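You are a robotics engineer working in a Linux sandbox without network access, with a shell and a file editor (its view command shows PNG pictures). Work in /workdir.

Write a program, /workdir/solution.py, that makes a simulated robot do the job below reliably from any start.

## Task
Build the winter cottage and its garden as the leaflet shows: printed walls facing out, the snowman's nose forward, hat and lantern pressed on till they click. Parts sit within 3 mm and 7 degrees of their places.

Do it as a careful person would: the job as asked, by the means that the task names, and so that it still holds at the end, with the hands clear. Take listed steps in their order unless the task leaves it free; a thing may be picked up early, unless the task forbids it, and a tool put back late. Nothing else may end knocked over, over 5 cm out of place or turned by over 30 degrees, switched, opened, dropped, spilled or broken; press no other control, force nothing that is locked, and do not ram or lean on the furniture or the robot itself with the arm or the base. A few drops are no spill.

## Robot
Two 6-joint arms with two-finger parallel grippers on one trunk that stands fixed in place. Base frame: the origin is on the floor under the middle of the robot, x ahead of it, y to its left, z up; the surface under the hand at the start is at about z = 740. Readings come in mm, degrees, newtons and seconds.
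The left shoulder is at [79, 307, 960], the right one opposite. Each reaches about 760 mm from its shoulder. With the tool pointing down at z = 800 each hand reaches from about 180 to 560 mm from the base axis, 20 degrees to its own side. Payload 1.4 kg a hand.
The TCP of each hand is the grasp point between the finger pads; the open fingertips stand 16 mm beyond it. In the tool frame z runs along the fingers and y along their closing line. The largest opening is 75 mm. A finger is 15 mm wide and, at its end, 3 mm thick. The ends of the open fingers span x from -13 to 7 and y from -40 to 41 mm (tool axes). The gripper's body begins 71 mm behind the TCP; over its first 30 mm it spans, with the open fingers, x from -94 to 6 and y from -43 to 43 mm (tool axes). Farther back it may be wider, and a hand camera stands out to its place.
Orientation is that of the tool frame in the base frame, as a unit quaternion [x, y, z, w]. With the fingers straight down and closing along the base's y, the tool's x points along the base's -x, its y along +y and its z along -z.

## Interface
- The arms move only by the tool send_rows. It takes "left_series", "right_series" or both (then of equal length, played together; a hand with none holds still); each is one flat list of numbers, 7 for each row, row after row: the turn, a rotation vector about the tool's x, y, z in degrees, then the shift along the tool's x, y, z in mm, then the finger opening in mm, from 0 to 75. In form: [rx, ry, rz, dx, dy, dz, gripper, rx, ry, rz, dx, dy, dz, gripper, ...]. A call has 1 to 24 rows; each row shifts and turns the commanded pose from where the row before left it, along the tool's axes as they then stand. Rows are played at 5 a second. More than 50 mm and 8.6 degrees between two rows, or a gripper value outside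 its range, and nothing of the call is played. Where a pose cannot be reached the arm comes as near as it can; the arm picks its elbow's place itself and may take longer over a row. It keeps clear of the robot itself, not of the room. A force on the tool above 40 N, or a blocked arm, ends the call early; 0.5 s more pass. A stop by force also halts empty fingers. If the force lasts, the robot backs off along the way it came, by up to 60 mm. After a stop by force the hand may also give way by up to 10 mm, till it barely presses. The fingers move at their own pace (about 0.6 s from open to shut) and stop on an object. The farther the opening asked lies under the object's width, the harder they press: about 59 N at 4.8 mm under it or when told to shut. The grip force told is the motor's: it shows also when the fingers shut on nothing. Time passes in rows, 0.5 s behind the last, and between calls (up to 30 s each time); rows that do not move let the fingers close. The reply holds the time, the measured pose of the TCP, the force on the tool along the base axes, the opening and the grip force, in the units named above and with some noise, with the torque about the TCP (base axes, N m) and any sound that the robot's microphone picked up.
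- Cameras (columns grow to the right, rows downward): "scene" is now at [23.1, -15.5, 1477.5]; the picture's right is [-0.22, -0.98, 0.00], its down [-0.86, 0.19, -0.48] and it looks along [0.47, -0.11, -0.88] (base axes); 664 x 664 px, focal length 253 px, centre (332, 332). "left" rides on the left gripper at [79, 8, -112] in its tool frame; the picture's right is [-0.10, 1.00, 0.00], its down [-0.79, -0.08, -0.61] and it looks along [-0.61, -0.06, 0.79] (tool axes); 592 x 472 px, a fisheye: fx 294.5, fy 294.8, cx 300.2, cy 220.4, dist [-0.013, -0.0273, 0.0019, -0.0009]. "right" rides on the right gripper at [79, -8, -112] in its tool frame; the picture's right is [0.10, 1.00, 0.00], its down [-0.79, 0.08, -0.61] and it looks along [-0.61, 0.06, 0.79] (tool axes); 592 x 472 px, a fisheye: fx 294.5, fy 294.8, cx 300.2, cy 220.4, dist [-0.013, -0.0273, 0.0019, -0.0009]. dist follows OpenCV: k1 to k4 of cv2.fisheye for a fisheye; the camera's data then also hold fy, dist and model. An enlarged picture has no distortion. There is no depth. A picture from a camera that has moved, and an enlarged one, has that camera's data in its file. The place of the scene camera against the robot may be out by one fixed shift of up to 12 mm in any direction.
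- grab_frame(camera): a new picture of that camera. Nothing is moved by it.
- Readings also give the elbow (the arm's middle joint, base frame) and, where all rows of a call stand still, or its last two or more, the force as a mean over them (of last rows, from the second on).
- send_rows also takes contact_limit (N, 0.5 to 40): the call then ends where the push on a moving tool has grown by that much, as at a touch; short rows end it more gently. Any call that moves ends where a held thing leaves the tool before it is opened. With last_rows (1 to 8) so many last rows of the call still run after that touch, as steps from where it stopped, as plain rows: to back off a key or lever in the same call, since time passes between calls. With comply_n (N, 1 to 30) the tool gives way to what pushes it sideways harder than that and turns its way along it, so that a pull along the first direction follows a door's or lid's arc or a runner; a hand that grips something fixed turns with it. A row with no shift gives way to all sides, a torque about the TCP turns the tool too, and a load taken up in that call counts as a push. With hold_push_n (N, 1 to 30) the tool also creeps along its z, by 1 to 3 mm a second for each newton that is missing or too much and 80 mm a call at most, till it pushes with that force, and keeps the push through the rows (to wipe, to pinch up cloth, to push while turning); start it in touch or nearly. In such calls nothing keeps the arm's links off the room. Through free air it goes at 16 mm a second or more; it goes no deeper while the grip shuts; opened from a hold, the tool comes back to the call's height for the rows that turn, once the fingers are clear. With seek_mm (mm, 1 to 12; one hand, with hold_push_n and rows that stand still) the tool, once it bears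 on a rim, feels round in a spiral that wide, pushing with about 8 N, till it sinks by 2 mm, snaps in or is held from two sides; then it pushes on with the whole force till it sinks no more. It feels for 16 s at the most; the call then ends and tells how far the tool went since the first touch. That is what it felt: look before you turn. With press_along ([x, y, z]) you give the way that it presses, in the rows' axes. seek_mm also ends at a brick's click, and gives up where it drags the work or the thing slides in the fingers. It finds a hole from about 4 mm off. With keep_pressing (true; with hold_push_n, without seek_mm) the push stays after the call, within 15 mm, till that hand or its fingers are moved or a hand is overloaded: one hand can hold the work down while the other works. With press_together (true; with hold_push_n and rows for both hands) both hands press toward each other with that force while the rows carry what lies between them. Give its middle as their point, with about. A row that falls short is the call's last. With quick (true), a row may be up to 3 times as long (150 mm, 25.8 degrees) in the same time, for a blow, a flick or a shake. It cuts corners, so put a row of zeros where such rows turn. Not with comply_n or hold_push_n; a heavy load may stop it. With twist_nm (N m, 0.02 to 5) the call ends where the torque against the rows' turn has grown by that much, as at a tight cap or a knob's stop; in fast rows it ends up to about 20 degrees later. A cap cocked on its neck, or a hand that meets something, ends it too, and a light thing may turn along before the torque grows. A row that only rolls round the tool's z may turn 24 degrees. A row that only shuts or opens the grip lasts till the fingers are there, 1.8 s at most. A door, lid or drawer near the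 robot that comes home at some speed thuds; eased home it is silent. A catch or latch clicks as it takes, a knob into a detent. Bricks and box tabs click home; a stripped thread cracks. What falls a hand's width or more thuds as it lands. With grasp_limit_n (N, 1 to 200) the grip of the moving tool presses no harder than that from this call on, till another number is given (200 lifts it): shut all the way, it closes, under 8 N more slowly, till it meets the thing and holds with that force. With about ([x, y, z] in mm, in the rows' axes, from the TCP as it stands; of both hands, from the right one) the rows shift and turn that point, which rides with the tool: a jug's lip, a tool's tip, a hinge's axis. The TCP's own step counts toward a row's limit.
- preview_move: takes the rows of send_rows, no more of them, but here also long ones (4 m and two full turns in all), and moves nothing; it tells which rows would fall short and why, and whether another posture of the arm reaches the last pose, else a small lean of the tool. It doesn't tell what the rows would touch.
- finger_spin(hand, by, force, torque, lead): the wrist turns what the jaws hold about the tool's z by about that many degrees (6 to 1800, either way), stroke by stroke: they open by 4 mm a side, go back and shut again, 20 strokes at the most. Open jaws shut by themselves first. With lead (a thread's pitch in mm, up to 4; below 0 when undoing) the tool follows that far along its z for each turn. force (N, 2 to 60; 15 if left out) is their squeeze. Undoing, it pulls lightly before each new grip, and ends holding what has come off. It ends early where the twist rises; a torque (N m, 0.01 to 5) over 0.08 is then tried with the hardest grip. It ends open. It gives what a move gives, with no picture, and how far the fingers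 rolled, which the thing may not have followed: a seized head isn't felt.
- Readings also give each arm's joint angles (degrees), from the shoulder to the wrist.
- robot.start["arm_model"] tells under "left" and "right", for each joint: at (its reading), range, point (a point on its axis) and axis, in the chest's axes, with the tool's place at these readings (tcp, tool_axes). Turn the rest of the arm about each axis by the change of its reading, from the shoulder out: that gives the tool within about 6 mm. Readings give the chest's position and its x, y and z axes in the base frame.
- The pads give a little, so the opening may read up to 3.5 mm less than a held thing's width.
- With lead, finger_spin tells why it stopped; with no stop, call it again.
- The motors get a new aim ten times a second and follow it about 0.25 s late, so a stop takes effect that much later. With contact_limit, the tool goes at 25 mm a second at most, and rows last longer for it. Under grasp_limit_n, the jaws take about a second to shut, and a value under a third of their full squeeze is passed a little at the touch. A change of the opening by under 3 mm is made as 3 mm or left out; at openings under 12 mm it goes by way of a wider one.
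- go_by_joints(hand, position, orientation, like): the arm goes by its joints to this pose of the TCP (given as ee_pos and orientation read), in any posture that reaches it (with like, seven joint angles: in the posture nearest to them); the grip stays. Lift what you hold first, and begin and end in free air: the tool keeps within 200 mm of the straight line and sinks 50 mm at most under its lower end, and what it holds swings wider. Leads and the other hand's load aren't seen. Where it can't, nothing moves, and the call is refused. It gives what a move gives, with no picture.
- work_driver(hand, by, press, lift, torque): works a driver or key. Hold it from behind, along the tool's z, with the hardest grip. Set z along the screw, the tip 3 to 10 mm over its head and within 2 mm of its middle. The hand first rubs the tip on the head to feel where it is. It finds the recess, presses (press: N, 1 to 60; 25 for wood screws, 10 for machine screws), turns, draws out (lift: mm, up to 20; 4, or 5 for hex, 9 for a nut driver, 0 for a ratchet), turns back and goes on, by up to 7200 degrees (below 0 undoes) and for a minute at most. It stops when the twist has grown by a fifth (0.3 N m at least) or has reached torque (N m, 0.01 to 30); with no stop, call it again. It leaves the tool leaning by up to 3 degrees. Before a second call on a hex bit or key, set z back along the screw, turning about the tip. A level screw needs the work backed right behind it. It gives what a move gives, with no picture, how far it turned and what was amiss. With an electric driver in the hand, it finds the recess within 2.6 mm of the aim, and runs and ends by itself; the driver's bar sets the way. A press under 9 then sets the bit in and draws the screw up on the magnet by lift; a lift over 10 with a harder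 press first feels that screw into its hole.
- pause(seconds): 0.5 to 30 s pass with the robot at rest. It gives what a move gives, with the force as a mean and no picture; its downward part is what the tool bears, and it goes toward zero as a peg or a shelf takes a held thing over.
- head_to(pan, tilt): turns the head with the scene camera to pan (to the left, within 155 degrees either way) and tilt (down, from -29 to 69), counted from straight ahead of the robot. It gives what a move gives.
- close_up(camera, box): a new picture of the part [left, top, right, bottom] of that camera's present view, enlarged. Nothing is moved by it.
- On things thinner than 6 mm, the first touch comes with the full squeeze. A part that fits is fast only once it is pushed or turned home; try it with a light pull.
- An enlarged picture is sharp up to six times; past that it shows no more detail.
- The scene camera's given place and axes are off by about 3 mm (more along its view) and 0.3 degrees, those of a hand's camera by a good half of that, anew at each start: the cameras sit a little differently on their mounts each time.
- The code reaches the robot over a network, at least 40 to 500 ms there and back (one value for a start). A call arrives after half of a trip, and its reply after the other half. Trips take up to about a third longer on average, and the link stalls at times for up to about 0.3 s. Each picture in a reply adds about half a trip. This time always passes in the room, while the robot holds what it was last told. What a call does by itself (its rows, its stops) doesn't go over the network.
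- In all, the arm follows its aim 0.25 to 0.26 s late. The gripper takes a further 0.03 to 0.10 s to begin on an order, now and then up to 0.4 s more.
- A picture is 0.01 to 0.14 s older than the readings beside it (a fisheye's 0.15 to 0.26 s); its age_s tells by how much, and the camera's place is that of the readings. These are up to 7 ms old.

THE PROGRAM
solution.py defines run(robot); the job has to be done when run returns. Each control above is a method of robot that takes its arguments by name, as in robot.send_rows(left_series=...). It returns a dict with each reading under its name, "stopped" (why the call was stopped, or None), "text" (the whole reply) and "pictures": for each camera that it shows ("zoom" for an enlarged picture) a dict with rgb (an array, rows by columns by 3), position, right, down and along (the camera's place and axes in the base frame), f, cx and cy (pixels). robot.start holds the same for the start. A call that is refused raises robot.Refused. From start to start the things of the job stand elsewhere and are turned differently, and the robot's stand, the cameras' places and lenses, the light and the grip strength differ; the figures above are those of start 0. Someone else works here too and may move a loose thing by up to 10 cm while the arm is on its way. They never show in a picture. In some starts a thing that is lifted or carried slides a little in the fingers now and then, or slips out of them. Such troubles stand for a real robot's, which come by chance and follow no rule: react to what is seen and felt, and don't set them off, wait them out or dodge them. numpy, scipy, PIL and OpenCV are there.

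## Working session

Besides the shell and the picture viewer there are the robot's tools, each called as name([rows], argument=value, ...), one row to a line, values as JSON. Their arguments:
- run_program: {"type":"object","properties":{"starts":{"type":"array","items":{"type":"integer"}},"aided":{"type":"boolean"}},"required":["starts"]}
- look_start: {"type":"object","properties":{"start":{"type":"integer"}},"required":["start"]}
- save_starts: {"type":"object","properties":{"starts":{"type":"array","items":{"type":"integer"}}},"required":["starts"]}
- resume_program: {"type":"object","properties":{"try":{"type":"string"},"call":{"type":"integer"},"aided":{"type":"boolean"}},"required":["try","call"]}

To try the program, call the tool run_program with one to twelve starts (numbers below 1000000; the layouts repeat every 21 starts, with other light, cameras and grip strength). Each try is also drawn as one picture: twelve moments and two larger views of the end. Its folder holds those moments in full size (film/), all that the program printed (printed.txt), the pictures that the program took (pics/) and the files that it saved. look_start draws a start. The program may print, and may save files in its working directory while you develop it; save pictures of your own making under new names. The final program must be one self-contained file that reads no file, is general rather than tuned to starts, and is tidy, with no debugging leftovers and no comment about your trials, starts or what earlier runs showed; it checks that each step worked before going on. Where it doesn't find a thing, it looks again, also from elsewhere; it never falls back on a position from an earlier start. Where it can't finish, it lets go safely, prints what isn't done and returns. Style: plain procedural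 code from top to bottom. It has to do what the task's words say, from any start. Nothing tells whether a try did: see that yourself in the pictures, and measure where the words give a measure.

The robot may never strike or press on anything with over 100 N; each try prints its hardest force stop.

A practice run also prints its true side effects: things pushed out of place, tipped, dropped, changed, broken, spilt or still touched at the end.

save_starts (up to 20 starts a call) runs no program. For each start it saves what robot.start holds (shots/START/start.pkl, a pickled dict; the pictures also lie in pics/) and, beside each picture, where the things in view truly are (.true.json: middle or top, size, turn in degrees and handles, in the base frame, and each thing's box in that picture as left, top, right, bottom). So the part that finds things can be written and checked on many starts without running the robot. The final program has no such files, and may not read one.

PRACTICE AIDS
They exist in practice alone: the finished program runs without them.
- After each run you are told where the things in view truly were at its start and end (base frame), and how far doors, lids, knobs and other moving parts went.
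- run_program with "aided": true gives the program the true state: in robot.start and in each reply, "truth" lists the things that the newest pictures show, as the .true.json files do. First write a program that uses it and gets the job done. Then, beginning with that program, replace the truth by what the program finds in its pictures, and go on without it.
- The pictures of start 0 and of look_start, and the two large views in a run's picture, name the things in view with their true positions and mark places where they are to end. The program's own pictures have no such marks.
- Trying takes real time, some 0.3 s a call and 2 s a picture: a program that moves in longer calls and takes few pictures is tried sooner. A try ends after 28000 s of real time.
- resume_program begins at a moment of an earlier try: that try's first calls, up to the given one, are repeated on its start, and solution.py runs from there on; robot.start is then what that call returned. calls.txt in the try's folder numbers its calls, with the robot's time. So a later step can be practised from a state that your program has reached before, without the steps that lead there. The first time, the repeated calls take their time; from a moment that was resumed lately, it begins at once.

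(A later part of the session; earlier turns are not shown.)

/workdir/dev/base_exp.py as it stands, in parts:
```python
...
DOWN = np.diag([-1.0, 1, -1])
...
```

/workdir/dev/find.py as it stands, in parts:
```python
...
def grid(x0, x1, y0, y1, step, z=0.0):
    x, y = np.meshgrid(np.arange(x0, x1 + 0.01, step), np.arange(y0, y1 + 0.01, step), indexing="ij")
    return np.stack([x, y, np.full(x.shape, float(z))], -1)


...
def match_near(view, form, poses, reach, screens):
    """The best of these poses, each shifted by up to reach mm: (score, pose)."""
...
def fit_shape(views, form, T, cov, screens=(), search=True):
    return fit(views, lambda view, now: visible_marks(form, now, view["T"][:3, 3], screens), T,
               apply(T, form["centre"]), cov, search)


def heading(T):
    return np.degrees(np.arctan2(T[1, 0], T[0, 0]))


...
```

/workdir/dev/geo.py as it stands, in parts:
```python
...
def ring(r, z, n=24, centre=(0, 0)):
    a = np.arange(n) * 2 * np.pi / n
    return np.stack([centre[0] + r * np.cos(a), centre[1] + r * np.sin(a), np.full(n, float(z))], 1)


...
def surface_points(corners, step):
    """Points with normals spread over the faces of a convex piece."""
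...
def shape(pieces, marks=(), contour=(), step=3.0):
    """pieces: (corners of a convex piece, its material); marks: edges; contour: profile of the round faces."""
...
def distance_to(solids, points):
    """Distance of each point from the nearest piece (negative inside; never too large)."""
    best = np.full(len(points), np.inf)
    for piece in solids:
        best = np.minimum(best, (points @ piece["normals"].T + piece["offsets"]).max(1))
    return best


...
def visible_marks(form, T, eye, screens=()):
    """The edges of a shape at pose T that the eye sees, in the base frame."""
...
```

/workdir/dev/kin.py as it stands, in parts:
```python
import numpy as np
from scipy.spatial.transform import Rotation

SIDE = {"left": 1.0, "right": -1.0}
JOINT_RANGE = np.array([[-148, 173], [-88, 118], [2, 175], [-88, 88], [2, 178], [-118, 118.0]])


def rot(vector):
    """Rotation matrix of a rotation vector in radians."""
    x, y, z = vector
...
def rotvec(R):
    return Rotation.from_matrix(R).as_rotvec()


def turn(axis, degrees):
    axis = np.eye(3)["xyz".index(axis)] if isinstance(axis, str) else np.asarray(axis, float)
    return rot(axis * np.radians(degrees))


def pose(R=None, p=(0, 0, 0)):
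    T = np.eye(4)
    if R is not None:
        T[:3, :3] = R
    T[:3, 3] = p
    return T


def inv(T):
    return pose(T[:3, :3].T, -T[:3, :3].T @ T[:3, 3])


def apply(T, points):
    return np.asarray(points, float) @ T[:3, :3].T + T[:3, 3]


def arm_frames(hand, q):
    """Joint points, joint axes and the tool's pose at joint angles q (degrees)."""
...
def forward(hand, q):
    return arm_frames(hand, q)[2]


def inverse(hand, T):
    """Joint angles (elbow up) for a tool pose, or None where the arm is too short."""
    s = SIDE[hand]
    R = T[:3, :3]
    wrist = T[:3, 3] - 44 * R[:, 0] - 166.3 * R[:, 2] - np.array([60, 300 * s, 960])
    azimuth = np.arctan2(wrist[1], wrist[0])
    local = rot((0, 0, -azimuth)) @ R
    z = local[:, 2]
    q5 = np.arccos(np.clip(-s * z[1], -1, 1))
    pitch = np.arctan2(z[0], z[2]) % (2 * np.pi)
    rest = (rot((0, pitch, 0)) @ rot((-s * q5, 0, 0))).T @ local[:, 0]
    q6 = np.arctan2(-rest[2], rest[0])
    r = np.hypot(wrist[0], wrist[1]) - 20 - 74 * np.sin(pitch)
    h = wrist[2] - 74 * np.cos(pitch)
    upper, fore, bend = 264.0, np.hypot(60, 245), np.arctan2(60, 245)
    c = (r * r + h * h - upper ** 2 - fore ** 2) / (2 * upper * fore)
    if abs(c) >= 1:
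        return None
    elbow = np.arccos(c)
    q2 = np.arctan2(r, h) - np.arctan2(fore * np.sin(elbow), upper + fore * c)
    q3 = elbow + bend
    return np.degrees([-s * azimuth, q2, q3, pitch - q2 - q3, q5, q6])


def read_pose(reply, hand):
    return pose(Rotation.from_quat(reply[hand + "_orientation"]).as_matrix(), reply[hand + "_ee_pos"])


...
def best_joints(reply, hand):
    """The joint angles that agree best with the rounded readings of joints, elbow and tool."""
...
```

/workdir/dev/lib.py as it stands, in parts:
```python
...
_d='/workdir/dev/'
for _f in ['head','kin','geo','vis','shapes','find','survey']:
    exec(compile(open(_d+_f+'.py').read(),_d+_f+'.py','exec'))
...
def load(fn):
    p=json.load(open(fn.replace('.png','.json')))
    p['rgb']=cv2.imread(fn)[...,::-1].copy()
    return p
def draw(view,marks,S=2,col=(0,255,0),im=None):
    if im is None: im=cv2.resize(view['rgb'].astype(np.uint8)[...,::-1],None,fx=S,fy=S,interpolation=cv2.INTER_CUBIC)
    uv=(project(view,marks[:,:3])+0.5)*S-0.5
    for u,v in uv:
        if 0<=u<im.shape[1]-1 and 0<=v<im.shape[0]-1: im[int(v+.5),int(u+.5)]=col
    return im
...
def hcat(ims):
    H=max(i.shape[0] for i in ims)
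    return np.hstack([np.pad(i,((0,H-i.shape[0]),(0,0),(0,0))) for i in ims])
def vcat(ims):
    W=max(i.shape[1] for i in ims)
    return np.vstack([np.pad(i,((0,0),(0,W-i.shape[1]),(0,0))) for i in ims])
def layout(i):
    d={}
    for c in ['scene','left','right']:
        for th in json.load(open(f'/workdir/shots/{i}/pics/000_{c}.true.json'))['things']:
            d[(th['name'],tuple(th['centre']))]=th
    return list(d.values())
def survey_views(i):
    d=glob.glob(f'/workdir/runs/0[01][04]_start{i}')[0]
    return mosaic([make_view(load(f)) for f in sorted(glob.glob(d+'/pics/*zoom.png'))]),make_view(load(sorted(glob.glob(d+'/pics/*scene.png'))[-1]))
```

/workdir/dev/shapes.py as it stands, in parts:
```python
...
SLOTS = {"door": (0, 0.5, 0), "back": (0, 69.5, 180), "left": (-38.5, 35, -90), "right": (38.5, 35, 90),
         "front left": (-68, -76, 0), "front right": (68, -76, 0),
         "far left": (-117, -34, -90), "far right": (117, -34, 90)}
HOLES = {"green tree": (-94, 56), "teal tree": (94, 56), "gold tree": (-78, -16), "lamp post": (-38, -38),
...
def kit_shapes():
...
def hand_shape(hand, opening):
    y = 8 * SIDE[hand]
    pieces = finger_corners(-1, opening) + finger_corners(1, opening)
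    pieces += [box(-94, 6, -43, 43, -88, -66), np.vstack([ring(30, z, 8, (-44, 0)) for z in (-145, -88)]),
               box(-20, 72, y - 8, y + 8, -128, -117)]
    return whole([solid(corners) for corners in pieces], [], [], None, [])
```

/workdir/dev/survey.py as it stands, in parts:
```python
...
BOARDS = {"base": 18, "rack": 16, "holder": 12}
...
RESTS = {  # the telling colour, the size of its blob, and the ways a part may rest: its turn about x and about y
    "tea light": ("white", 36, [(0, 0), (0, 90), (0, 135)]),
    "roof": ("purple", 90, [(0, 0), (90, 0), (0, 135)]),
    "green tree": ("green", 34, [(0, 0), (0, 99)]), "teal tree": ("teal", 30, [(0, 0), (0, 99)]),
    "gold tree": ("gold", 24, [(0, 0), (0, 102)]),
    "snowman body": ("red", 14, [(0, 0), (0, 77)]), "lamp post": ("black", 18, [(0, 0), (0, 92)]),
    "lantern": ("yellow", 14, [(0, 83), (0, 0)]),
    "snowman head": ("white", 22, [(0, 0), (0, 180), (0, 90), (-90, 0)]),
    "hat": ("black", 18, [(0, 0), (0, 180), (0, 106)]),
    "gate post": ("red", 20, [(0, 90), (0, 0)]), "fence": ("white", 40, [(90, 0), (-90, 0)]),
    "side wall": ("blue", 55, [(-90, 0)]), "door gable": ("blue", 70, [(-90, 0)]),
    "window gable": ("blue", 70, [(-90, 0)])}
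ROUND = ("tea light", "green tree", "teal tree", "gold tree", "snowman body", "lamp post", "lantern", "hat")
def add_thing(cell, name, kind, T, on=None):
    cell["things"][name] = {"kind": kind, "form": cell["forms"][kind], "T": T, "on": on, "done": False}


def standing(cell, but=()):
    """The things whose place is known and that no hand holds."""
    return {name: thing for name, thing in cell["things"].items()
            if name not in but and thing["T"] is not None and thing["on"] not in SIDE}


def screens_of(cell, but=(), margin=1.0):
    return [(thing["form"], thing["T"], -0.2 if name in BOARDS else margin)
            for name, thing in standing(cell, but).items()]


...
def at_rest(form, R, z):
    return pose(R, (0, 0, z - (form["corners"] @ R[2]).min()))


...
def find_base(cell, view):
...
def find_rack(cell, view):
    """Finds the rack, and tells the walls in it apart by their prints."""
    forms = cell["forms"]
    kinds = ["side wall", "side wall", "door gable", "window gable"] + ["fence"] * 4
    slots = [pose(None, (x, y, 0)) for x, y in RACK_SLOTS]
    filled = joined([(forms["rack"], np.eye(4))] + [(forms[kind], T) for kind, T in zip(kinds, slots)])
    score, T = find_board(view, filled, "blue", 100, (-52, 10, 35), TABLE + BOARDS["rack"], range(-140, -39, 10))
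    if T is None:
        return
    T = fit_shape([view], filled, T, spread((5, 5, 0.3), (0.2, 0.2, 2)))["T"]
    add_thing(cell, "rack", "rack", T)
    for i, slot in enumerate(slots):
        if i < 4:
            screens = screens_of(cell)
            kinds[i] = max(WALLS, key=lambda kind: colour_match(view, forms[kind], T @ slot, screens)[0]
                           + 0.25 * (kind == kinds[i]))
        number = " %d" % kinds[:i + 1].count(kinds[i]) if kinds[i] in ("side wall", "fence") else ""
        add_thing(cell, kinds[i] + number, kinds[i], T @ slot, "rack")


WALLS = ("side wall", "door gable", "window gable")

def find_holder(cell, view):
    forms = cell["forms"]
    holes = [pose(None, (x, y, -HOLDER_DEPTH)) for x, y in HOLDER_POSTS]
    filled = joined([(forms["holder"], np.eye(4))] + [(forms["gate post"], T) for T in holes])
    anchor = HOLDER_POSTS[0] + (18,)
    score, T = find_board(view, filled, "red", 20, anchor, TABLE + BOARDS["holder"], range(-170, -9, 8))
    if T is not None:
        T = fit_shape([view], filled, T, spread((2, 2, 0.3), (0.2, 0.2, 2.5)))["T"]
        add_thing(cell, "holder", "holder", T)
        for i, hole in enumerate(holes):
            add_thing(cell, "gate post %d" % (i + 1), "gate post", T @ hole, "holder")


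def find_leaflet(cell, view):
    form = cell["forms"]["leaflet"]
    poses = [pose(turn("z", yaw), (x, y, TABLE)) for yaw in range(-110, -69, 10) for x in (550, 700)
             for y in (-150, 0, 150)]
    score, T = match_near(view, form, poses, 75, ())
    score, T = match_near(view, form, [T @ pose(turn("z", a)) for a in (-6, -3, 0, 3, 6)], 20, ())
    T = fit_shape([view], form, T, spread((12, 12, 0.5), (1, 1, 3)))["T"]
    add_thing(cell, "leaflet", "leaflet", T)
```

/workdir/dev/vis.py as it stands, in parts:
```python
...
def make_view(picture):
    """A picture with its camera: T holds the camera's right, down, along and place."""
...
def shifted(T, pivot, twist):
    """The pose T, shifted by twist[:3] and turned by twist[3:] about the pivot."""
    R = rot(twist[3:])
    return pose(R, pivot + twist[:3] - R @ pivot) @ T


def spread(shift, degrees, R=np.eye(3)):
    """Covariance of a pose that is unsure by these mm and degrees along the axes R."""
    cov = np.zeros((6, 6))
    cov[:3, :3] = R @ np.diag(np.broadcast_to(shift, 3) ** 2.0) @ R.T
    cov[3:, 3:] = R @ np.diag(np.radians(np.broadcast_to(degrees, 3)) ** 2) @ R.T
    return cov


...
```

```bash
cd /workdir/dev
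cat > head.py <<'E'
import cv2
import numpy as np
from scipy.ndimage import gaussian_filter1d, maximum_filter1d
from scipy.spatial import ConvexHull
from scipy.spatial.transform import Rotation

PIXEL_CENTRE = 0.5
TABLE = 740.0
E
python3 - <<'E'
s=open('kin.py').read()
s=s.replace("import numpy as np\nfrom scipy.spatial.transform import Rotation\n\n","\n\n# ---------------------------------------------------------------- poses and the arms' geometry\n\n")
s=s.replace("[-118, 118.0]])\n","[-118, 118.0]])\nUPPER, FORE, BEND = 264.0, np.hypot(60, 245), np.arctan2(60, 245)\nREACH = 512.0\nDOWN = np.diag([-1.0, 1, -1])\n")
a=s.index("def inverse(");b=s.index("def read_pose")
s=s[:a]+'''def wrist_place(hand, T):
    """Tool poses as: first joint, reach and height of the fourth joint, its pitch, fifth and sixth joint."""
    s = SIDE[hand]
    wrist = T[..., :3, 3] - 44 * T[..., :3, 0] - 166.3 * T[..., :3, 2] - (60, 300 * s, 960)
    azimuth = np.arctan2(wrist[..., 1], wrist[..., 0])
    c, n = np.cos(azimuth)[..., None], np.sin(azimuth)[..., None]
    out, aside, up = c * T[..., 0, :3] + n * T[..., 1, :3], c * T[..., 1, :3] - n * T[..., 0, :3], T[..., 2, :3]
    pitch = np.arctan2(out[..., 2], up[..., 2]) % (2 * np.pi)
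    hinge = np.cos(pitch)[..., None] * out - np.sin(pitch)[..., None] * up
    return np.stack([np.degrees(-s * azimuth), np.hypot(wrist[..., 0], wrist[..., 1]) - 20 - 74 * np.sin(pitch),
                     wrist[..., 2] - 74 * np.cos(pitch), np.degrees(pitch),
                     np.degrees(np.arccos(np.clip(-s * aside[..., 2], -1, 1))),
                     np.degrees(np.arctan2(s * hinge[..., 1], hinge[..., 0]))], -1)


def joints_at(place):
    """Joint angles, elbow up, for such a place; one that is too far is drawn in at the same height."""
    q1, r, h, pitch, q5, q6 = np.moveaxis(place, -1, 0)
    r = np.minimum(r, np.sqrt(np.maximum((REACH + 2) ** 2 - h * h, 1)))
    c = np.clip((r * r + h * h - UPPER ** 2 - FORE ** 2) / (2 * UPPER * FORE), -1, 1)
    q2 = np.degrees(np.arctan2(r, h) - np.arctan2(FORE * np.sqrt(1 - c * c), UPPER + FORE * c))
    q3 = np.degrees(np.arccos(c) + BEND)
    return np.stack([q1, q2, q3, pitch - q2 - q3, q5, q6], -1)


def inverse(hand, T):
    return joints_at(wrist_place(hand, T))


'''+s[b:]
open('kin.py','w').write(s)
E
cat > arm.py <<'E'


# ---------------------------------------------------------------- where a hand truly is

STIFFNESS = np.array([80, 80, 80, 10, 10, 10.0])  # N m per radian
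FRICTION = [[0.22, 0.75, 0.4, 0.4, 0.45, 0.42], [-0.22, -0.95, -0.55, -0.55, -0.45, -0.42]]  # degrees, each way
MIDDLE = np.array([450.0, 0, 760])
ERRORS = np.hstack([  # how far each unknown of an arm may be off: its stand, its camera's seat, then those of slack()
    [7] * 3, [0.007] * 3, [1.5] * 3, [0.004] * 3, [0.12] * 6, [1.5] * 6, [0.4] * 4, [0.15] * 2, [0.15] * 3])
PASSING = slice(12, 18)


def new_arm(start, hand):
    q = best_joints(start, hand)
    return {"hand": hand, "q": q, "aim": q, "way": np.zeros(6), "lag": np.array(FRICTION), "opening": 75.0,
            "width": start[hand + "_width"], "holds": None, "errors": 0 * ERRORS, "doubt": np.diag(ERRORS ** 2),
            "seat": inv(forward(hand, q)) @ make_view(start["pictures"][hand])["T"],
            "lens": make_view(start["pictures"][hand])}


def slack(hand, q, way):
    """How the links stand off their motors per unit of: passing errors, offsets, sag, and play under load and motion."""
    points, axes, T = arm_frames(hand, q)
    lever = -np.cross(axes, apply(T, (-30, 0, -90)) - points)[:, 2]
    E = np.eye(6)
    return np.hstack([E, E, (E * lever / (300, 300, 300, 100, 100, 100))[:, 1:5], (E * np.tanh(lever / 15))[:, 3:5],
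                      (E * way)[:, [0, 4, 5]]])


def stand(arm):
    return shifted(np.eye(4), MIDDLE, arm["errors"][:6])


def link_angles(arm):
    return arm["q"] + slack(arm["hand"], arm["q"], arm["way"]) @ arm["errors"][12:]


def tool_pose(arm):
    return stand(arm) @ forward(arm["hand"], link_angles(arm))


def camera_pose(arm):
    return tool_pose(arm) @ shifted(arm["seat"], arm["seat"][:3, 3], arm["errors"][6:12])


def carried(twists, start, end):
    """Twists (columns) about one point, told about another."""
    return np.vstack([twists[:3] + np.cross(twists[3:].T, end - start).T, twists[3:]])


def camera_effects(arm, pivot):
    """The twist of the hand's camera about the pivot, per unit of each unknown."""
    points, axes, T = arm_frames(arm["hand"], link_angles(arm))
    joints = np.radians(np.vstack([np.cross(axes, pivot - points).T, axes.T]))
    return np.hstack([carried(np.eye(6), MIDDLE, pivot),
                      carried(np.kron(np.eye(2), T[:3, :3]), apply(T, arm["seat"][:3, 3]), pivot),
                      joints @ slack(arm["hand"], arm["q"], arm["way"])])


def camera_doubt(arm, pivot):
    effects = camera_effects(arm, pivot)
    return effects @ arm["doubt"] @ effects.T


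def learn_errors(arm, pivot, before, found):
    """Updates an arm's unknowns from a fit of something whose place is known; before is that fit's first covariance."""
    gain = arm["doubt"] @ camera_effects(arm, pivot).T @ np.linalg.inv(before)
    arm["errors"] = arm["errors"] - gain @ found["twist"]
    arm["doubt"] = arm["doubt"] + gain @ (found["cov"] - before) @ gain.T


def note_reply(arm, reply):
    """Takes in new readings; the passing errors fade with the way gone."""
    q = best_joints(reply, arm["hand"])
    step = q - arm["q"]
    kept = np.ones(len(ERRORS))
    kept[PASSING] = np.exp(-np.linalg.norm(step) / 60)
    arm["errors"] = kept * arm["errors"]
    arm["doubt"] = arm["doubt"] * np.outer(kept, kept) + np.diag((1 - kept ** 2) * ERRORS ** 2)
    arm["q"], arm["width"] = q, reply[arm["hand"] + "_width"]
    return step


# ---------------------------------------------------------------- moving

def sync_command(cell, arm):
    """Sets the arm's command to where the arm stands."""
    T = forward(arm["hand"], arm["q"])
    arm["aim"] = arm["q"]
    note_reply(arm, cell["robot"].go_by_joints(hand=arm["hand"], position=T[:3, 3].tolist(),
                                               orientation=Rotation.from_matrix(T[:3, :3]).as_quat().tolist()))


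def send_aims(cell, arm, aims, **options):
    """Sends the motors through these aims, a row or more for each. Returns why it was stopped, or None."""
    hand, rows = arm["hand"], []
    for aim in aims:
        for n in range(1, 60):
            poses = [forward(hand, q) for q in np.linspace(arm["aim"], aim, n + 1)]
            steps = [inv(a) @ b for a, b in zip(poses, poses[1:])]
            steps = np.array([np.hstack([np.degrees(rotvec(step[:3, :3])), step[:3, 3]]) for step in steps])
            if np.linalg.norm(steps[:, :3], axis=1).max() < 8.5 and np.linalg.norm(steps[:, 3:], axis=1).max() < 49:
                break
        rows += [step + [float(arm["opening"])] for step in steps.tolist()]
        arm["aim"] = aim
    for part in np.array_split(np.array(rows), (len(rows) + 23) // 24):
        reply = cell["robot"].send_rows(**{hand + "_series": part.ravel().tolist()}, **options)
        arm["step"], arm["text"] = note_reply(arm, reply), reply["text"]
        if reply["stopped"]:
            sync_command(cell, arm)
            return reply["stopped"]
    return None


def play(cell, arm, links, pushes=None, **options):
    """Moves through these link angles. The aims lead by the joints' friction, and by what the pushes (N) need."""
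    hand, way, at = arm["hand"], arm["way"], link_angles(arm)
    lead = np.clip(arm["aim"] - arm["q"], 0.5 * arm["lag"][1], 0.5 * arm["lag"][0])
    aims = []
    for k, q in enumerate(links):
        moves = np.abs(q - at) > 0.02
        if k == 0:
            start = np.sign(links[min(2, len(links) - 1)] - at) * (np.abs(links[min(2, len(links) - 1)] - at) > 0.05)
            aims.append(arm["q"] + np.where(start == 0, lead, 0.85 * np.where(start > 0, *arm["lag"])))
        way, at = np.where(moves, np.sign(q - at), way), np.where(moves, q, at)
        lead = np.where(moves, np.where(way > 0, *arm["lag"]), lead)
        aims.append(at - slack(hand, at, way) @ arm["errors"][12:] + lead)
        if pushes is not None:
            points, axes, T = arm_frames(hand, at)
            spot = apply(T, arm.get("touch", (0, 0, 0)))
            aims[-1] = aims[-1] + np.degrees(np.cross(axes, spot - points) @ pushes[k] / 1000 / STIFFNESS)
    if pushes is not None:
        aims = aims[1:]
    stopped = send_aims(cell, arm, np.clip(aims, JOINT_RANGE[:, 0] + 0.5, JOINT_RANGE[:, 1] - 0.5), **options)
    arm["way"] = way
    if pushes is None and not stopped:
        trail = arm["aim"] - arm["q"]
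        side = (way < 0).astype(int), np.arange(6)
        plain = (arm["step"] * way > 0.5) & (np.abs(trail - np.array(FRICTION)[side]) < 0.45)
        arm["lag"][side] += 0.2 * plain * (trail - arm["lag"][side])
    return stopped


def eased(length):
    """Shares of a way, row by row, with a soft start and a softer end; length is counted in full steps."""
    n = int(np.ceil(length)) + 3
    k = np.arange(n)
    speeds = np.minimum(np.minimum(1, 0.45 * (k + 1)), 0.09 * (n - k) ** 1.7)
    return np.cumsum(speeds) / speeds.sum()


def between(A, B, shares, pivot=(0, 0, 0)):
    """Poses on the way from A to B; the pivot, given in their own axes, goes straight."""
    start = apply(A, pivot)
    twist = np.hstack([apply(B, pivot) - start, rotvec(B[:3, :3] @ A[:3, :3].T)])
    return np.array([shifted(A, start, share * twist) for share in shares])


def follow(cell, arm, poses, pushes=None, **options):
    return play(cell, arm, inverse(arm["hand"], inv(stand(arm)) @ np.array(poses)), pushes, **options)


def glide(cell, arm, T, step=20.0):
    """Moves the tool straight to the pose T, by about so many mm a row."""
    A = tool_pose(arm)
    length = max(np.linalg.norm(T[:3, 3] - A[:3, 3]) / step, np.degrees(np.linalg.norm(rotvec(T[:3, :3] @ A[:3, :3].T))) / 6)
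    return follow(cell, arm, between(A, T, eased(length)))


def lifted(T, dz):
    return pose(None, (0, 0, dz)) @ T


def set_fingers(cell, arm, opening, **options):
    arm["opening"] = opening
    send_aims(cell, arm, [arm["aim"]], **options)
    return arm["width"]


def travel(cell, arm, T, opening=None):
    """Takes the hand, with what it holds, over everything to the pose T."""
    hand = arm["hand"]
    cloud = hand_cloud(hand, max(arm["width"], opening or 0))
    if arm["holds"]:
        thing = cell["things"][arm["holds"]]
        cloud = np.vstack([cloud, apply(thing["grip"], thing["form"]["skin"][::2, :3])])
    heights = widened(height_map(cell), 12)
    ends = [wrist_place(hand, inv(stand(arm)) @ end) for end in (tool_pose(arm), T)]
    for swing in (0, 50, 100, 150):
        places = np.linspace(*ends, 31)
        places[:, 1] += swing * np.sin(np.linspace(0, np.pi, 31)) ** 0.7
        for _ in range(2):
            poses = np.array([stand(arm) @ forward(hand, q) for q in joints_at(places)])
            points = cloud @ poses[:, :3, :3].transpose(0, 2, 1) + poses[:, None, :3, 3]
            lift = (height_at(heights, points) - points[..., 2]).max(1) + 15
            lift = np.maximum(gaussian_filter1d(maximum_filter1d(lift, 5), 1.0), lift).clip(0)
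            places[:, 2] += np.minimum(np.maximum.accumulate(lift), np.maximum.accumulate(lift[::-1])[::-1])
        if not at_trunk(points[2:-2], 0).any():
            break
    rows = []
    for leg in (np.array([ends[0], places[0]]), places, np.array([places[-1], ends[1]])):
        steps = np.abs(np.diff(leg, axis=0))
        steps = np.maximum(np.linalg.norm(steps[:, :3] * (9, 1, 1), axis=1) / (42 if len(leg) > 2 else 25),
                           np.linalg.norm(steps[:, [0, 3, 4, 5]], axis=1) / 7.5)
        gone = np.hstack([0, np.cumsum(steps)])
        if gone[-1] > 0.02:
            rows += list(np.stack([np.interp(gone[-1] * eased(gone[-1]), gone, column) for column in leg.T], 1))
    if opening is not None:
        arm["opening"] = opening
    return play(cell, arm, joints_at(np.array(rows))) if rows else None


def parking(hand):
    return pose(turn("z", 55 * SIDE[hand]) @ DOWN, (200, 500 * SIDE[hand], 1000))
E
cat > room.py <<'E'


# ---------------------------------------------------------------- room for the hand

MAP_CORNER, MAP_SIZE = np.array([0, -750]), (950, 1450)
CLOUDS = {}


def hand_cloud(hand, opening):
    """Points all over the hand and wrist, in the tool's axes."""
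    key = hand, int(np.ceil(opening / 2))
    if key not in CLOUDS:
        pieces = [piece["corners"] for piece in hand_shape(hand, 2 * key[1])["solids"]]
        pieces += [box(70, 106, 8 * SIDE[hand] - 18, 8 * SIDE[hand] + 18, -138, -102),
                   np.vstack([ring(42, z, 8, (-44, 0)) for z in (-205, -145)])]
        CLOUDS[key] = np.vstack([np.vstack([corners, surface_points(corners, 5 if corners[:, 2].max() > 0 else 10)[:, :3]])
                                 for corners in pieces])
    return CLOUDS[key]


def at_trunk(points, margin):
    """Whether points lie at the robot's own trunk or the plate that carries its shoulders."""
    x, y, z = np.moveaxis(points, -1, 0)
    return (x < 158 + margin) & (np.abs(y) < 405 + margin) & (z > 878 - margin) & (z < 1020)


def relief(thing):
    """The top of a thing in mm over the table, on a grid of 1 mm: (where it lies on the map, heights)."""
    if thing.get("relief") is None or thing["relief"][0] is not thing["T"]:
        corners = apply(thing["T"], thing["form"]["corners"])[:, :2] - MAP_CORNER
        low = np.clip(corners.min(0), 0, MAP_SIZE).astype(int)
        high = np.clip(corners.max(0) + 2, 0, MAP_SIZE).astype(int)
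        x, y = np.meshgrid(*(np.arange(a, b, dtype=np.float32) + c for a, b, c in zip(low, high, MAP_CORNER)), indexing="ij")
        heights = np.zeros(x.shape, np.float32)
        for piece in thing["form"]["solids"]:
            normals = piece["normals"] @ thing["T"][:3, :3].T
            top, bottom = np.full(x.shape, np.inf), np.full(x.shape, -np.inf)
            for (nx, ny, nz), offset in zip(normals, piece["offsets"] - normals @ thing["T"][:3, 3] - 0.3):
                z = -(nx * x + ny * y + offset) / (nz if abs(nz) > 1e-6 else 1e-6)
                top, bottom = (np.minimum(top, z), bottom) if nz > -1e-6 else (top, np.maximum(bottom, z))
            heights = np.maximum(heights, np.where(top >= bottom, top - TABLE, 0))
        thing["relief"] = thing["T"], np.s_[low[0]:high[0], low[1]:high[1]], heights.clip(0, 235).round().astype(np.uint8)
    return thing["relief"][1:]


def height_map(cell, but=()):
    """The height of everything over the table; the neighbours' things at both sides count as a low wall."""
    heights = np.zeros(MAP_SIZE, np.uint8)
    if "band" in cell:
        heights[:, :int(cell["band"][0] - MAP_CORNER[1])] = heights[:, int(cell["band"][1] - MAP_CORNER[1]):] = 38
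    for thing in standing(cell, but).values():
        where, top = relief(thing)
        heights[where] = np.maximum(heights[where], top)
    return heights


def widened(heights, by):
    return cv2.dilate(heights, cv2.getStructuringElement(cv2.MORPH_ELLIPSE, (2 * by + 1,) * 2))


def height_at(heights, points):
    i, j = (np.clip(points[..., k] - MAP_CORNER[k] + 0.5, 0, MAP_SIZE[k] - 1).astype(np.int32) for k in (0, 1))
    return heights[i, j] + np.float32(TABLE)


def room_maps(cell, but=()):
    """Height maps with a growing gap kept round the parts; the first must never be entered."""
    heights = height_map(cell, but)
    boards = height_map(cell, [name for name in cell["things"] if name not in BOARDS])
    parts = np.where(heights > boards, heights, 0)
    return np.stack([np.maximum(widened(boards, gap), np.where(widened(parts, gap) > 0, widened(parts, gap) + gap, 0))
                     for gap in (2, 4, 7, 11)], -1)


def strain(arm, poses):
    """How awkward these tool poses are for the arm; infinite where it doesn't reach them with room to spare."""
    places = wrist_place(arm["hand"], inv(stand(arm)) @ poses)
    q = joints_at(places) - arm["errors"][18:24]
    spare = np.minimum(q - JOINT_RANGE[:, 0], JOINT_RANGE[:, 1] - q) - (3, 3, 3, 9, 12, 5)
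    spare[:, 2] = REACH - np.hypot(places[:, 1], np.maximum(np.abs(places[:, 2]), places[:, 2] + 15))
    cost = 3 * np.exp(-spare.clip(0) / 12).sum(1) + ((q[:, 4] - 90) / 60) ** 2 + 0.3 * (q[:, 5] / 90) ** 2
    return np.where((spare > 0).all(1) & (places[:, 1] > 90), cost, np.inf)


def pose_costs(arm, poses, opening, maps):
    """The cost of having the open hand at each pose, having come from above."""
    cost = strain(arm, poses)
    cloud = hand_cloud(arm["hand"], opening).astype(np.float32)
    for group in np.array_split(np.nonzero(np.isfinite(cost))[0], 1 + len(cost) // 400):
        T = poses[group].astype(np.float32)
        points = cloud @ T[:, :3, :3].transpose(0, 2, 1) + T[:, None, :3, 3]
        inside = (height_at(maps, points) + 0.5 > points[..., 2:]).any(1)
        points[..., 2] = np.where(points[..., 2] < 880, points[..., 2] + 50, points[..., 2])
        cost[group] += np.where(inside[:, 0] | at_trunk(points, 6).any(1), np.inf, inside[:, 1:] @ (3, 1.5, 0.5))
    return cost
E
```

```text
(no output)
```

```bash
cd /workdir/dev
cat > plan.py <<'E'


# ---------------------------------------------------------------- choosing grips

GRIPS = {  # heights on the part where it may be pinched, where along the fingers, its width there, the squeeze (N)
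    "tea light": ([13.5], 11, 36, 20), "roof": ([66], 7, 18, 30),
    "window gable": ([55, 68], 4, 3, 40), "door gable": ([55, 68], 4, 3, 40), "side wall": ([42], 4, 3, 40),
    "fence": ([17], 6, 3, 40), "gate post": ([30], 6, 12, 30),
    "green tree": ([33], 13, 29, 15), "teal tree": ([29], 13, 26, 15), "gold tree": ([26], 13, 23, 15),
    "snowman body": ([25.5], 9, 28.6, 25), "lamp post": ([23], 11, 10.4, 30),
    "snowman head": ([8.5], 11.5, 22, 25), "hat": ([9.5], 11.5, 14, 40), "lantern": ([4.5], 12, 15, 40)}
FLAT = WALLS + ("fence",)
PEG_DEPTH, RECESS_DEPTH = 12.0, 4.0


def likenesses(kind):
    """The turns about its own z that leave a part looking the same."""
    count = 36 if kind in ROUND else {"gate post": 4, "fence": 2, "roof": 2}.get(kind, 1)
    return np.array([pose(turn("z", 360 * k / count)) for k in range(count)])


def grips_of(cell, kind):
    """The tool poses in which a part may be held, in the part's axes, and how much each is disliked."""
    if kind not in cell["grips"]:
        heights, pad, width, _ = GRIPS[kind]
        form, cloud = cell["forms"][kind], hand_cloud("right", width + 3)
        spins = range(0, 360 // len(likenesses(kind)), {"snowman head": 15, "roof": 90}.get(kind, 180))
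        poses, costs = [], []
        for spin in spins:
            for lean in range(-75, 76, 10 if kind == "snowman head" else 5):
                for height in heights:
                    R = turn("z", spin) @ turn("y", -lean) @ DOWN
                    G = pose(R, (0, 0, height) - pad * R[:, 2])
                    points = apply(G, cloud)
                    points = points[np.linalg.norm(points - form["centre"], axis=1) < form["radius"]]
                    if (distance_to(form["solids"], points) > 0).all():
                        poses.append(G)
                        costs.append(((lean - (0 if kind in FLAT else 5)) / 25) ** 2 + 0.3 * heights.index(height))
        cell["grips"][kind] = np.array(poses), np.array(costs)
    return cell["grips"][kind]


def grip_costs(cell, kind, T, opening, maps, grips):
    """For each hand and grip, the least cost of holding a part that stands at T, and the tool's pose for it."""
    poses = T @ likenesses(kind) @ grips[:, None]
    costs = np.array([pose_costs(cell["arms"][hand], poses.reshape(-1, 4, 4), opening, maps).reshape(poses.shape[:2])
                      for hand in SIDE])
    return costs.min(2), poses[np.arange(len(grips)), costs.argmin(2)]


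def free_spots(cell, name, count):
    """Places on the table, in reach of both hands where possible, with room all round for a part."""
    heights = height_map(cell, [name])
    room = cv2.distanceTransform((heights == 0).astype(np.uint8), cv2.DIST_L2, 3)
    points = grid(230, 520, -420, 300, 10, TABLE).reshape(-1, 3)
    room = height_at(room, points) - TABLE - cell["things"][name]["form"]["radius"] * 0.8
    worth = np.where(room > 12, np.minimum(room, 45) - 0.08 * np.hypot(points[:, 0] - 340, points[:, 1]), -np.inf)
    spots = []
    while len(spots) < count and np.isfinite(worth.max()):
        spots.append(points[worth.argmax()])
        worth[np.linalg.norm(points - spots[-1], axis=1) < 70] = -np.inf
    return spots


def stopovers(cell, name):
    """Where a part may be put down for a new grip: (pose, the board that it then stands in)."""
    things = cell["things"]
    form, kind = things[name]["form"], things[name]["kind"]
    if kind in FLAT:
        slots = [(things["base"]["T"] @ pose(turn("z", a), (x, y, 0)), "base") for x, y, a in SLOTS.values()]
        slots += [(things["rack"]["T"] @ pose(None, (x, y, 0)), "rack") for x, y in RACK_SLOTS]
        heights = height_map(cell, [name])
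        return [(T @ pose(turn("z", a)), on) for T, on in slots for a in (0, 180)[:2 // len(likenesses(kind))]
                if (height_at(heights, apply(T, grid(-41, 41, -2, 2, 2))) < T[2, 3] + 2).all()]
    found = []
    for spot in free_spots(cell, name, 4):
        for k, (a, b) in enumerate(RESTS[kind][2]):
            T = at_rest(form, turn("x", a) @ turn("y", b), TABLE)
            T[:2, 3] -= apply(T, form["centre"])[:2]
            yaws = [0] if kind in ROUND and abs(T[2, 2]) > 0.99 else range(0, 360, 30)
            found += [(pose(turn("z", yaw), spot * (1, 1, 0)) @ T, None) for yaw in yaws]
    return found


def plan_move(cell, name, goal):
    """The first leg of the cheapest way to bring a part to its goal, with stopovers if need be, or None."""
    thing = cell["things"][name]
    kind, maps = thing["kind"], room_maps(cell, [name])
    grips, dislike = grips_of(cell, kind)
    wide, narrow = GRIPS[kind][2] + 11, GRIPS[kind][2] + 7
    take, tools = grip_costs(cell, kind, thing["T"], wide, maps, grips)
    onward = grip_costs(cell, kind, goal, narrow, maps, grips)[0] + dislike
    stops, target = [(goal, "goal")], np.zeros(take.shape, int)
    if (take + onward).min() > 16 and np.isfinite(take).any():
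        stops += stopovers(cell, name)
        rests = np.array([grip_costs(cell, kind, T, wide, maps, grips)[0] for T, _ in stops[1:]]).reshape((-1,) + take.shape)
        risks = np.array([10 if T[2, 2] > 0.99 else 14 for T, _ in stops[1:]])
        for _ in range(3 if len(rests) else 0):
            through = rests + dislike + ((rests + onward).min((1, 2)) + risks)[:, None, None]
            target = np.where(through.min(0) < onward, through.argmin(0) + 1, target)
            onward = np.minimum(onward, through.min(0))
    best = np.unravel_index((take + onward).argmin(), take.shape)
    if not np.isfinite((take + onward)[best]):
        return None
    T, on = stops[target[best]]
    return {"hand": list(SIDE)[best[0]], "tool": tools[best], "to": T, "on": on, "cost": (take + onward)[best]}


def building_steps():
    """The parts in the leaflet's order: (name, what it sits on, its pose on that)."""
    def slot(name):
        x, y, angle = SLOTS[name]
        return "base", pose(turn("z", angle), (x, y, 0))

    steps = [("tea light", "base", pose(None, RECESS + (-RECESS_DEPTH,))),
             ("window gable",) + slot("back"), ("door gable",) + slot("door"),
             ("side wall 1",) + slot("right"), ("side wall 2",) + slot("left"),
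             ("roof", "base", pose(None, RECESS + (49.1,)))]
    steps += [(name, "base", pose(None, HOLES[name] + (-PEG_DEPTH,)))
              for name in ("green tree", "teal tree", "gold tree", "snowman body", "lamp post")]
    steps += [("lantern", "lamp post", pose(None, (0, 0, 64.5))), ("snowman head", "snowman body", pose(None, (0, 0, 39.5))),
              ("hat", "snowman body", pose(None, (0, 0, 56.5)))]
    steps += [("gate post %d" % (k + 1), "base", pose(None, place + (-PEG_DEPTH,))) for k, place in enumerate(GATE)]
    fences = ("far right", "far left", "front right", "front left")
    return steps + [("fence %d" % (k + 1),) + slot(place) for k, place in enumerate(fences)]
E
sed -i "s/for _f in \['head','kin','geo','vis','shapes','find','survey'\]/for _f in ['head','kin','geo','vis','shapes','find','survey','arm','room','plan']/" lib.py
python3 - <<'E'
s=open('/workdir/dev/survey.py').read()
s=s.replace('''    poses = [pose(turn("z", yaw), (x, y, TABLE)) for yaw in range(-110, -69, 10) for x in (550, 700)
             for y in (-150, 0, 150)]
    score, T = match_near(view, form, poses, 75, ())
    score, T = match_near(view, form, [T @ pose(turn("z", a)) for a in (-6, -3, 0, 3, 6)], 20, ())
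    T = fit_shape([view], form, T, spread((12, 12, 0.5), (1, 1, 3)))["T"]
''','''    screens = screens_of(cell)
    back = apply(cell["things"]["base"]["T"], cell["forms"]["base"]["corners"])[:, 0].max()
    poses = [pose(turn("z", yaw), (back + x, y, TABLE)) for yaw in range(-120, -69, 10) for x in (60, 160)
             for y in (-200, -100, 0, 100)]
    score, T = match_near(view, form, poses, 50, screens)
    score, T = match_near(view, form, [T @ pose(turn("z", a)) for a in (-6, -3, 0, 3, 6)], 15, screens)
    T = fit_shape([view], form, T, spread((12, 12, 0.5), (1, 1, 3)), screens)["T"]
''')
open('/workdir/dev/survey.py','w').write(s)
E
cat > /tmp/lf.py <<'E'
import sys,time;sys.path.insert(0,'/workdir/dev')
from lib import *
F=kit_shapes();C=pickle.load(open('/tmp/cells.pkl','rb'));ims=[]
for i in range(20):
    v,w=survey_views(i);cell={'forms':F,'things':{}}
    T=find_base(cell,v);D=C[i]['base'][1]@inv(T);w['T']=D@w['T']
    for k,(kind,T,on) in C[i].items():
        if on=='rack' or k in BOARDS: add_thing(cell,k,kind,T,on)
    find_leaflet(cell,w);T=cell['things']['leaflet']['T'];C[i]['leaflet']=('leaflet',T,None)
    print(i,T[:3,3].round(),round(heading(T)),[ (t['centre'],t['size'],t['yaw']) for t in layout(i) if 'leaflet' in t['name']])
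    im=draw(w,visible_marks(F['leaflet'],T,w['T'][:3,3]),2)
    ims.append(im[280:680,460:900])
pickle.dump(C,open('/tmp/cells.pkl','wb'))
cv2.imwrite('/workdir/pics/a.png',vcat([hcat(ims[k:k+5]) for k in range(0,20,5)]))
E
python3 /tmp/lf.py
```

```text
0 [682.  38. 740.] -107 []
1 [688. -38. 740.] -107 []
2 [ 590. -190.  740.] -61 []
3 [608.  52. 739.] -97 []
4 [569.  20. 741.] -97 []
5 [715. -81. 740.] -68 []
6 [ 730. -137.  740.] -68 []
7 [563. -66. 739.] -84 []
8 [604. -67. 739.] -85 []
9 [687. -67. 741.] -102 []
10 [581. -77. 740.] -115 []
11 [656. -73. 740.] -109 []
12 [ 702. -254.  740.] -77 []
13 [ 694. -203.  740.] -73 []
14 [ 727. -170.  740.] -87 []
15 [691. -15. 740.] -111 []
16 [731.  61. 740.] -109 []
17 [638. -36. 739.] -91 []
18 [586. -57. 739.] -89 []
19 [610.  92. 742.] -96 []
```

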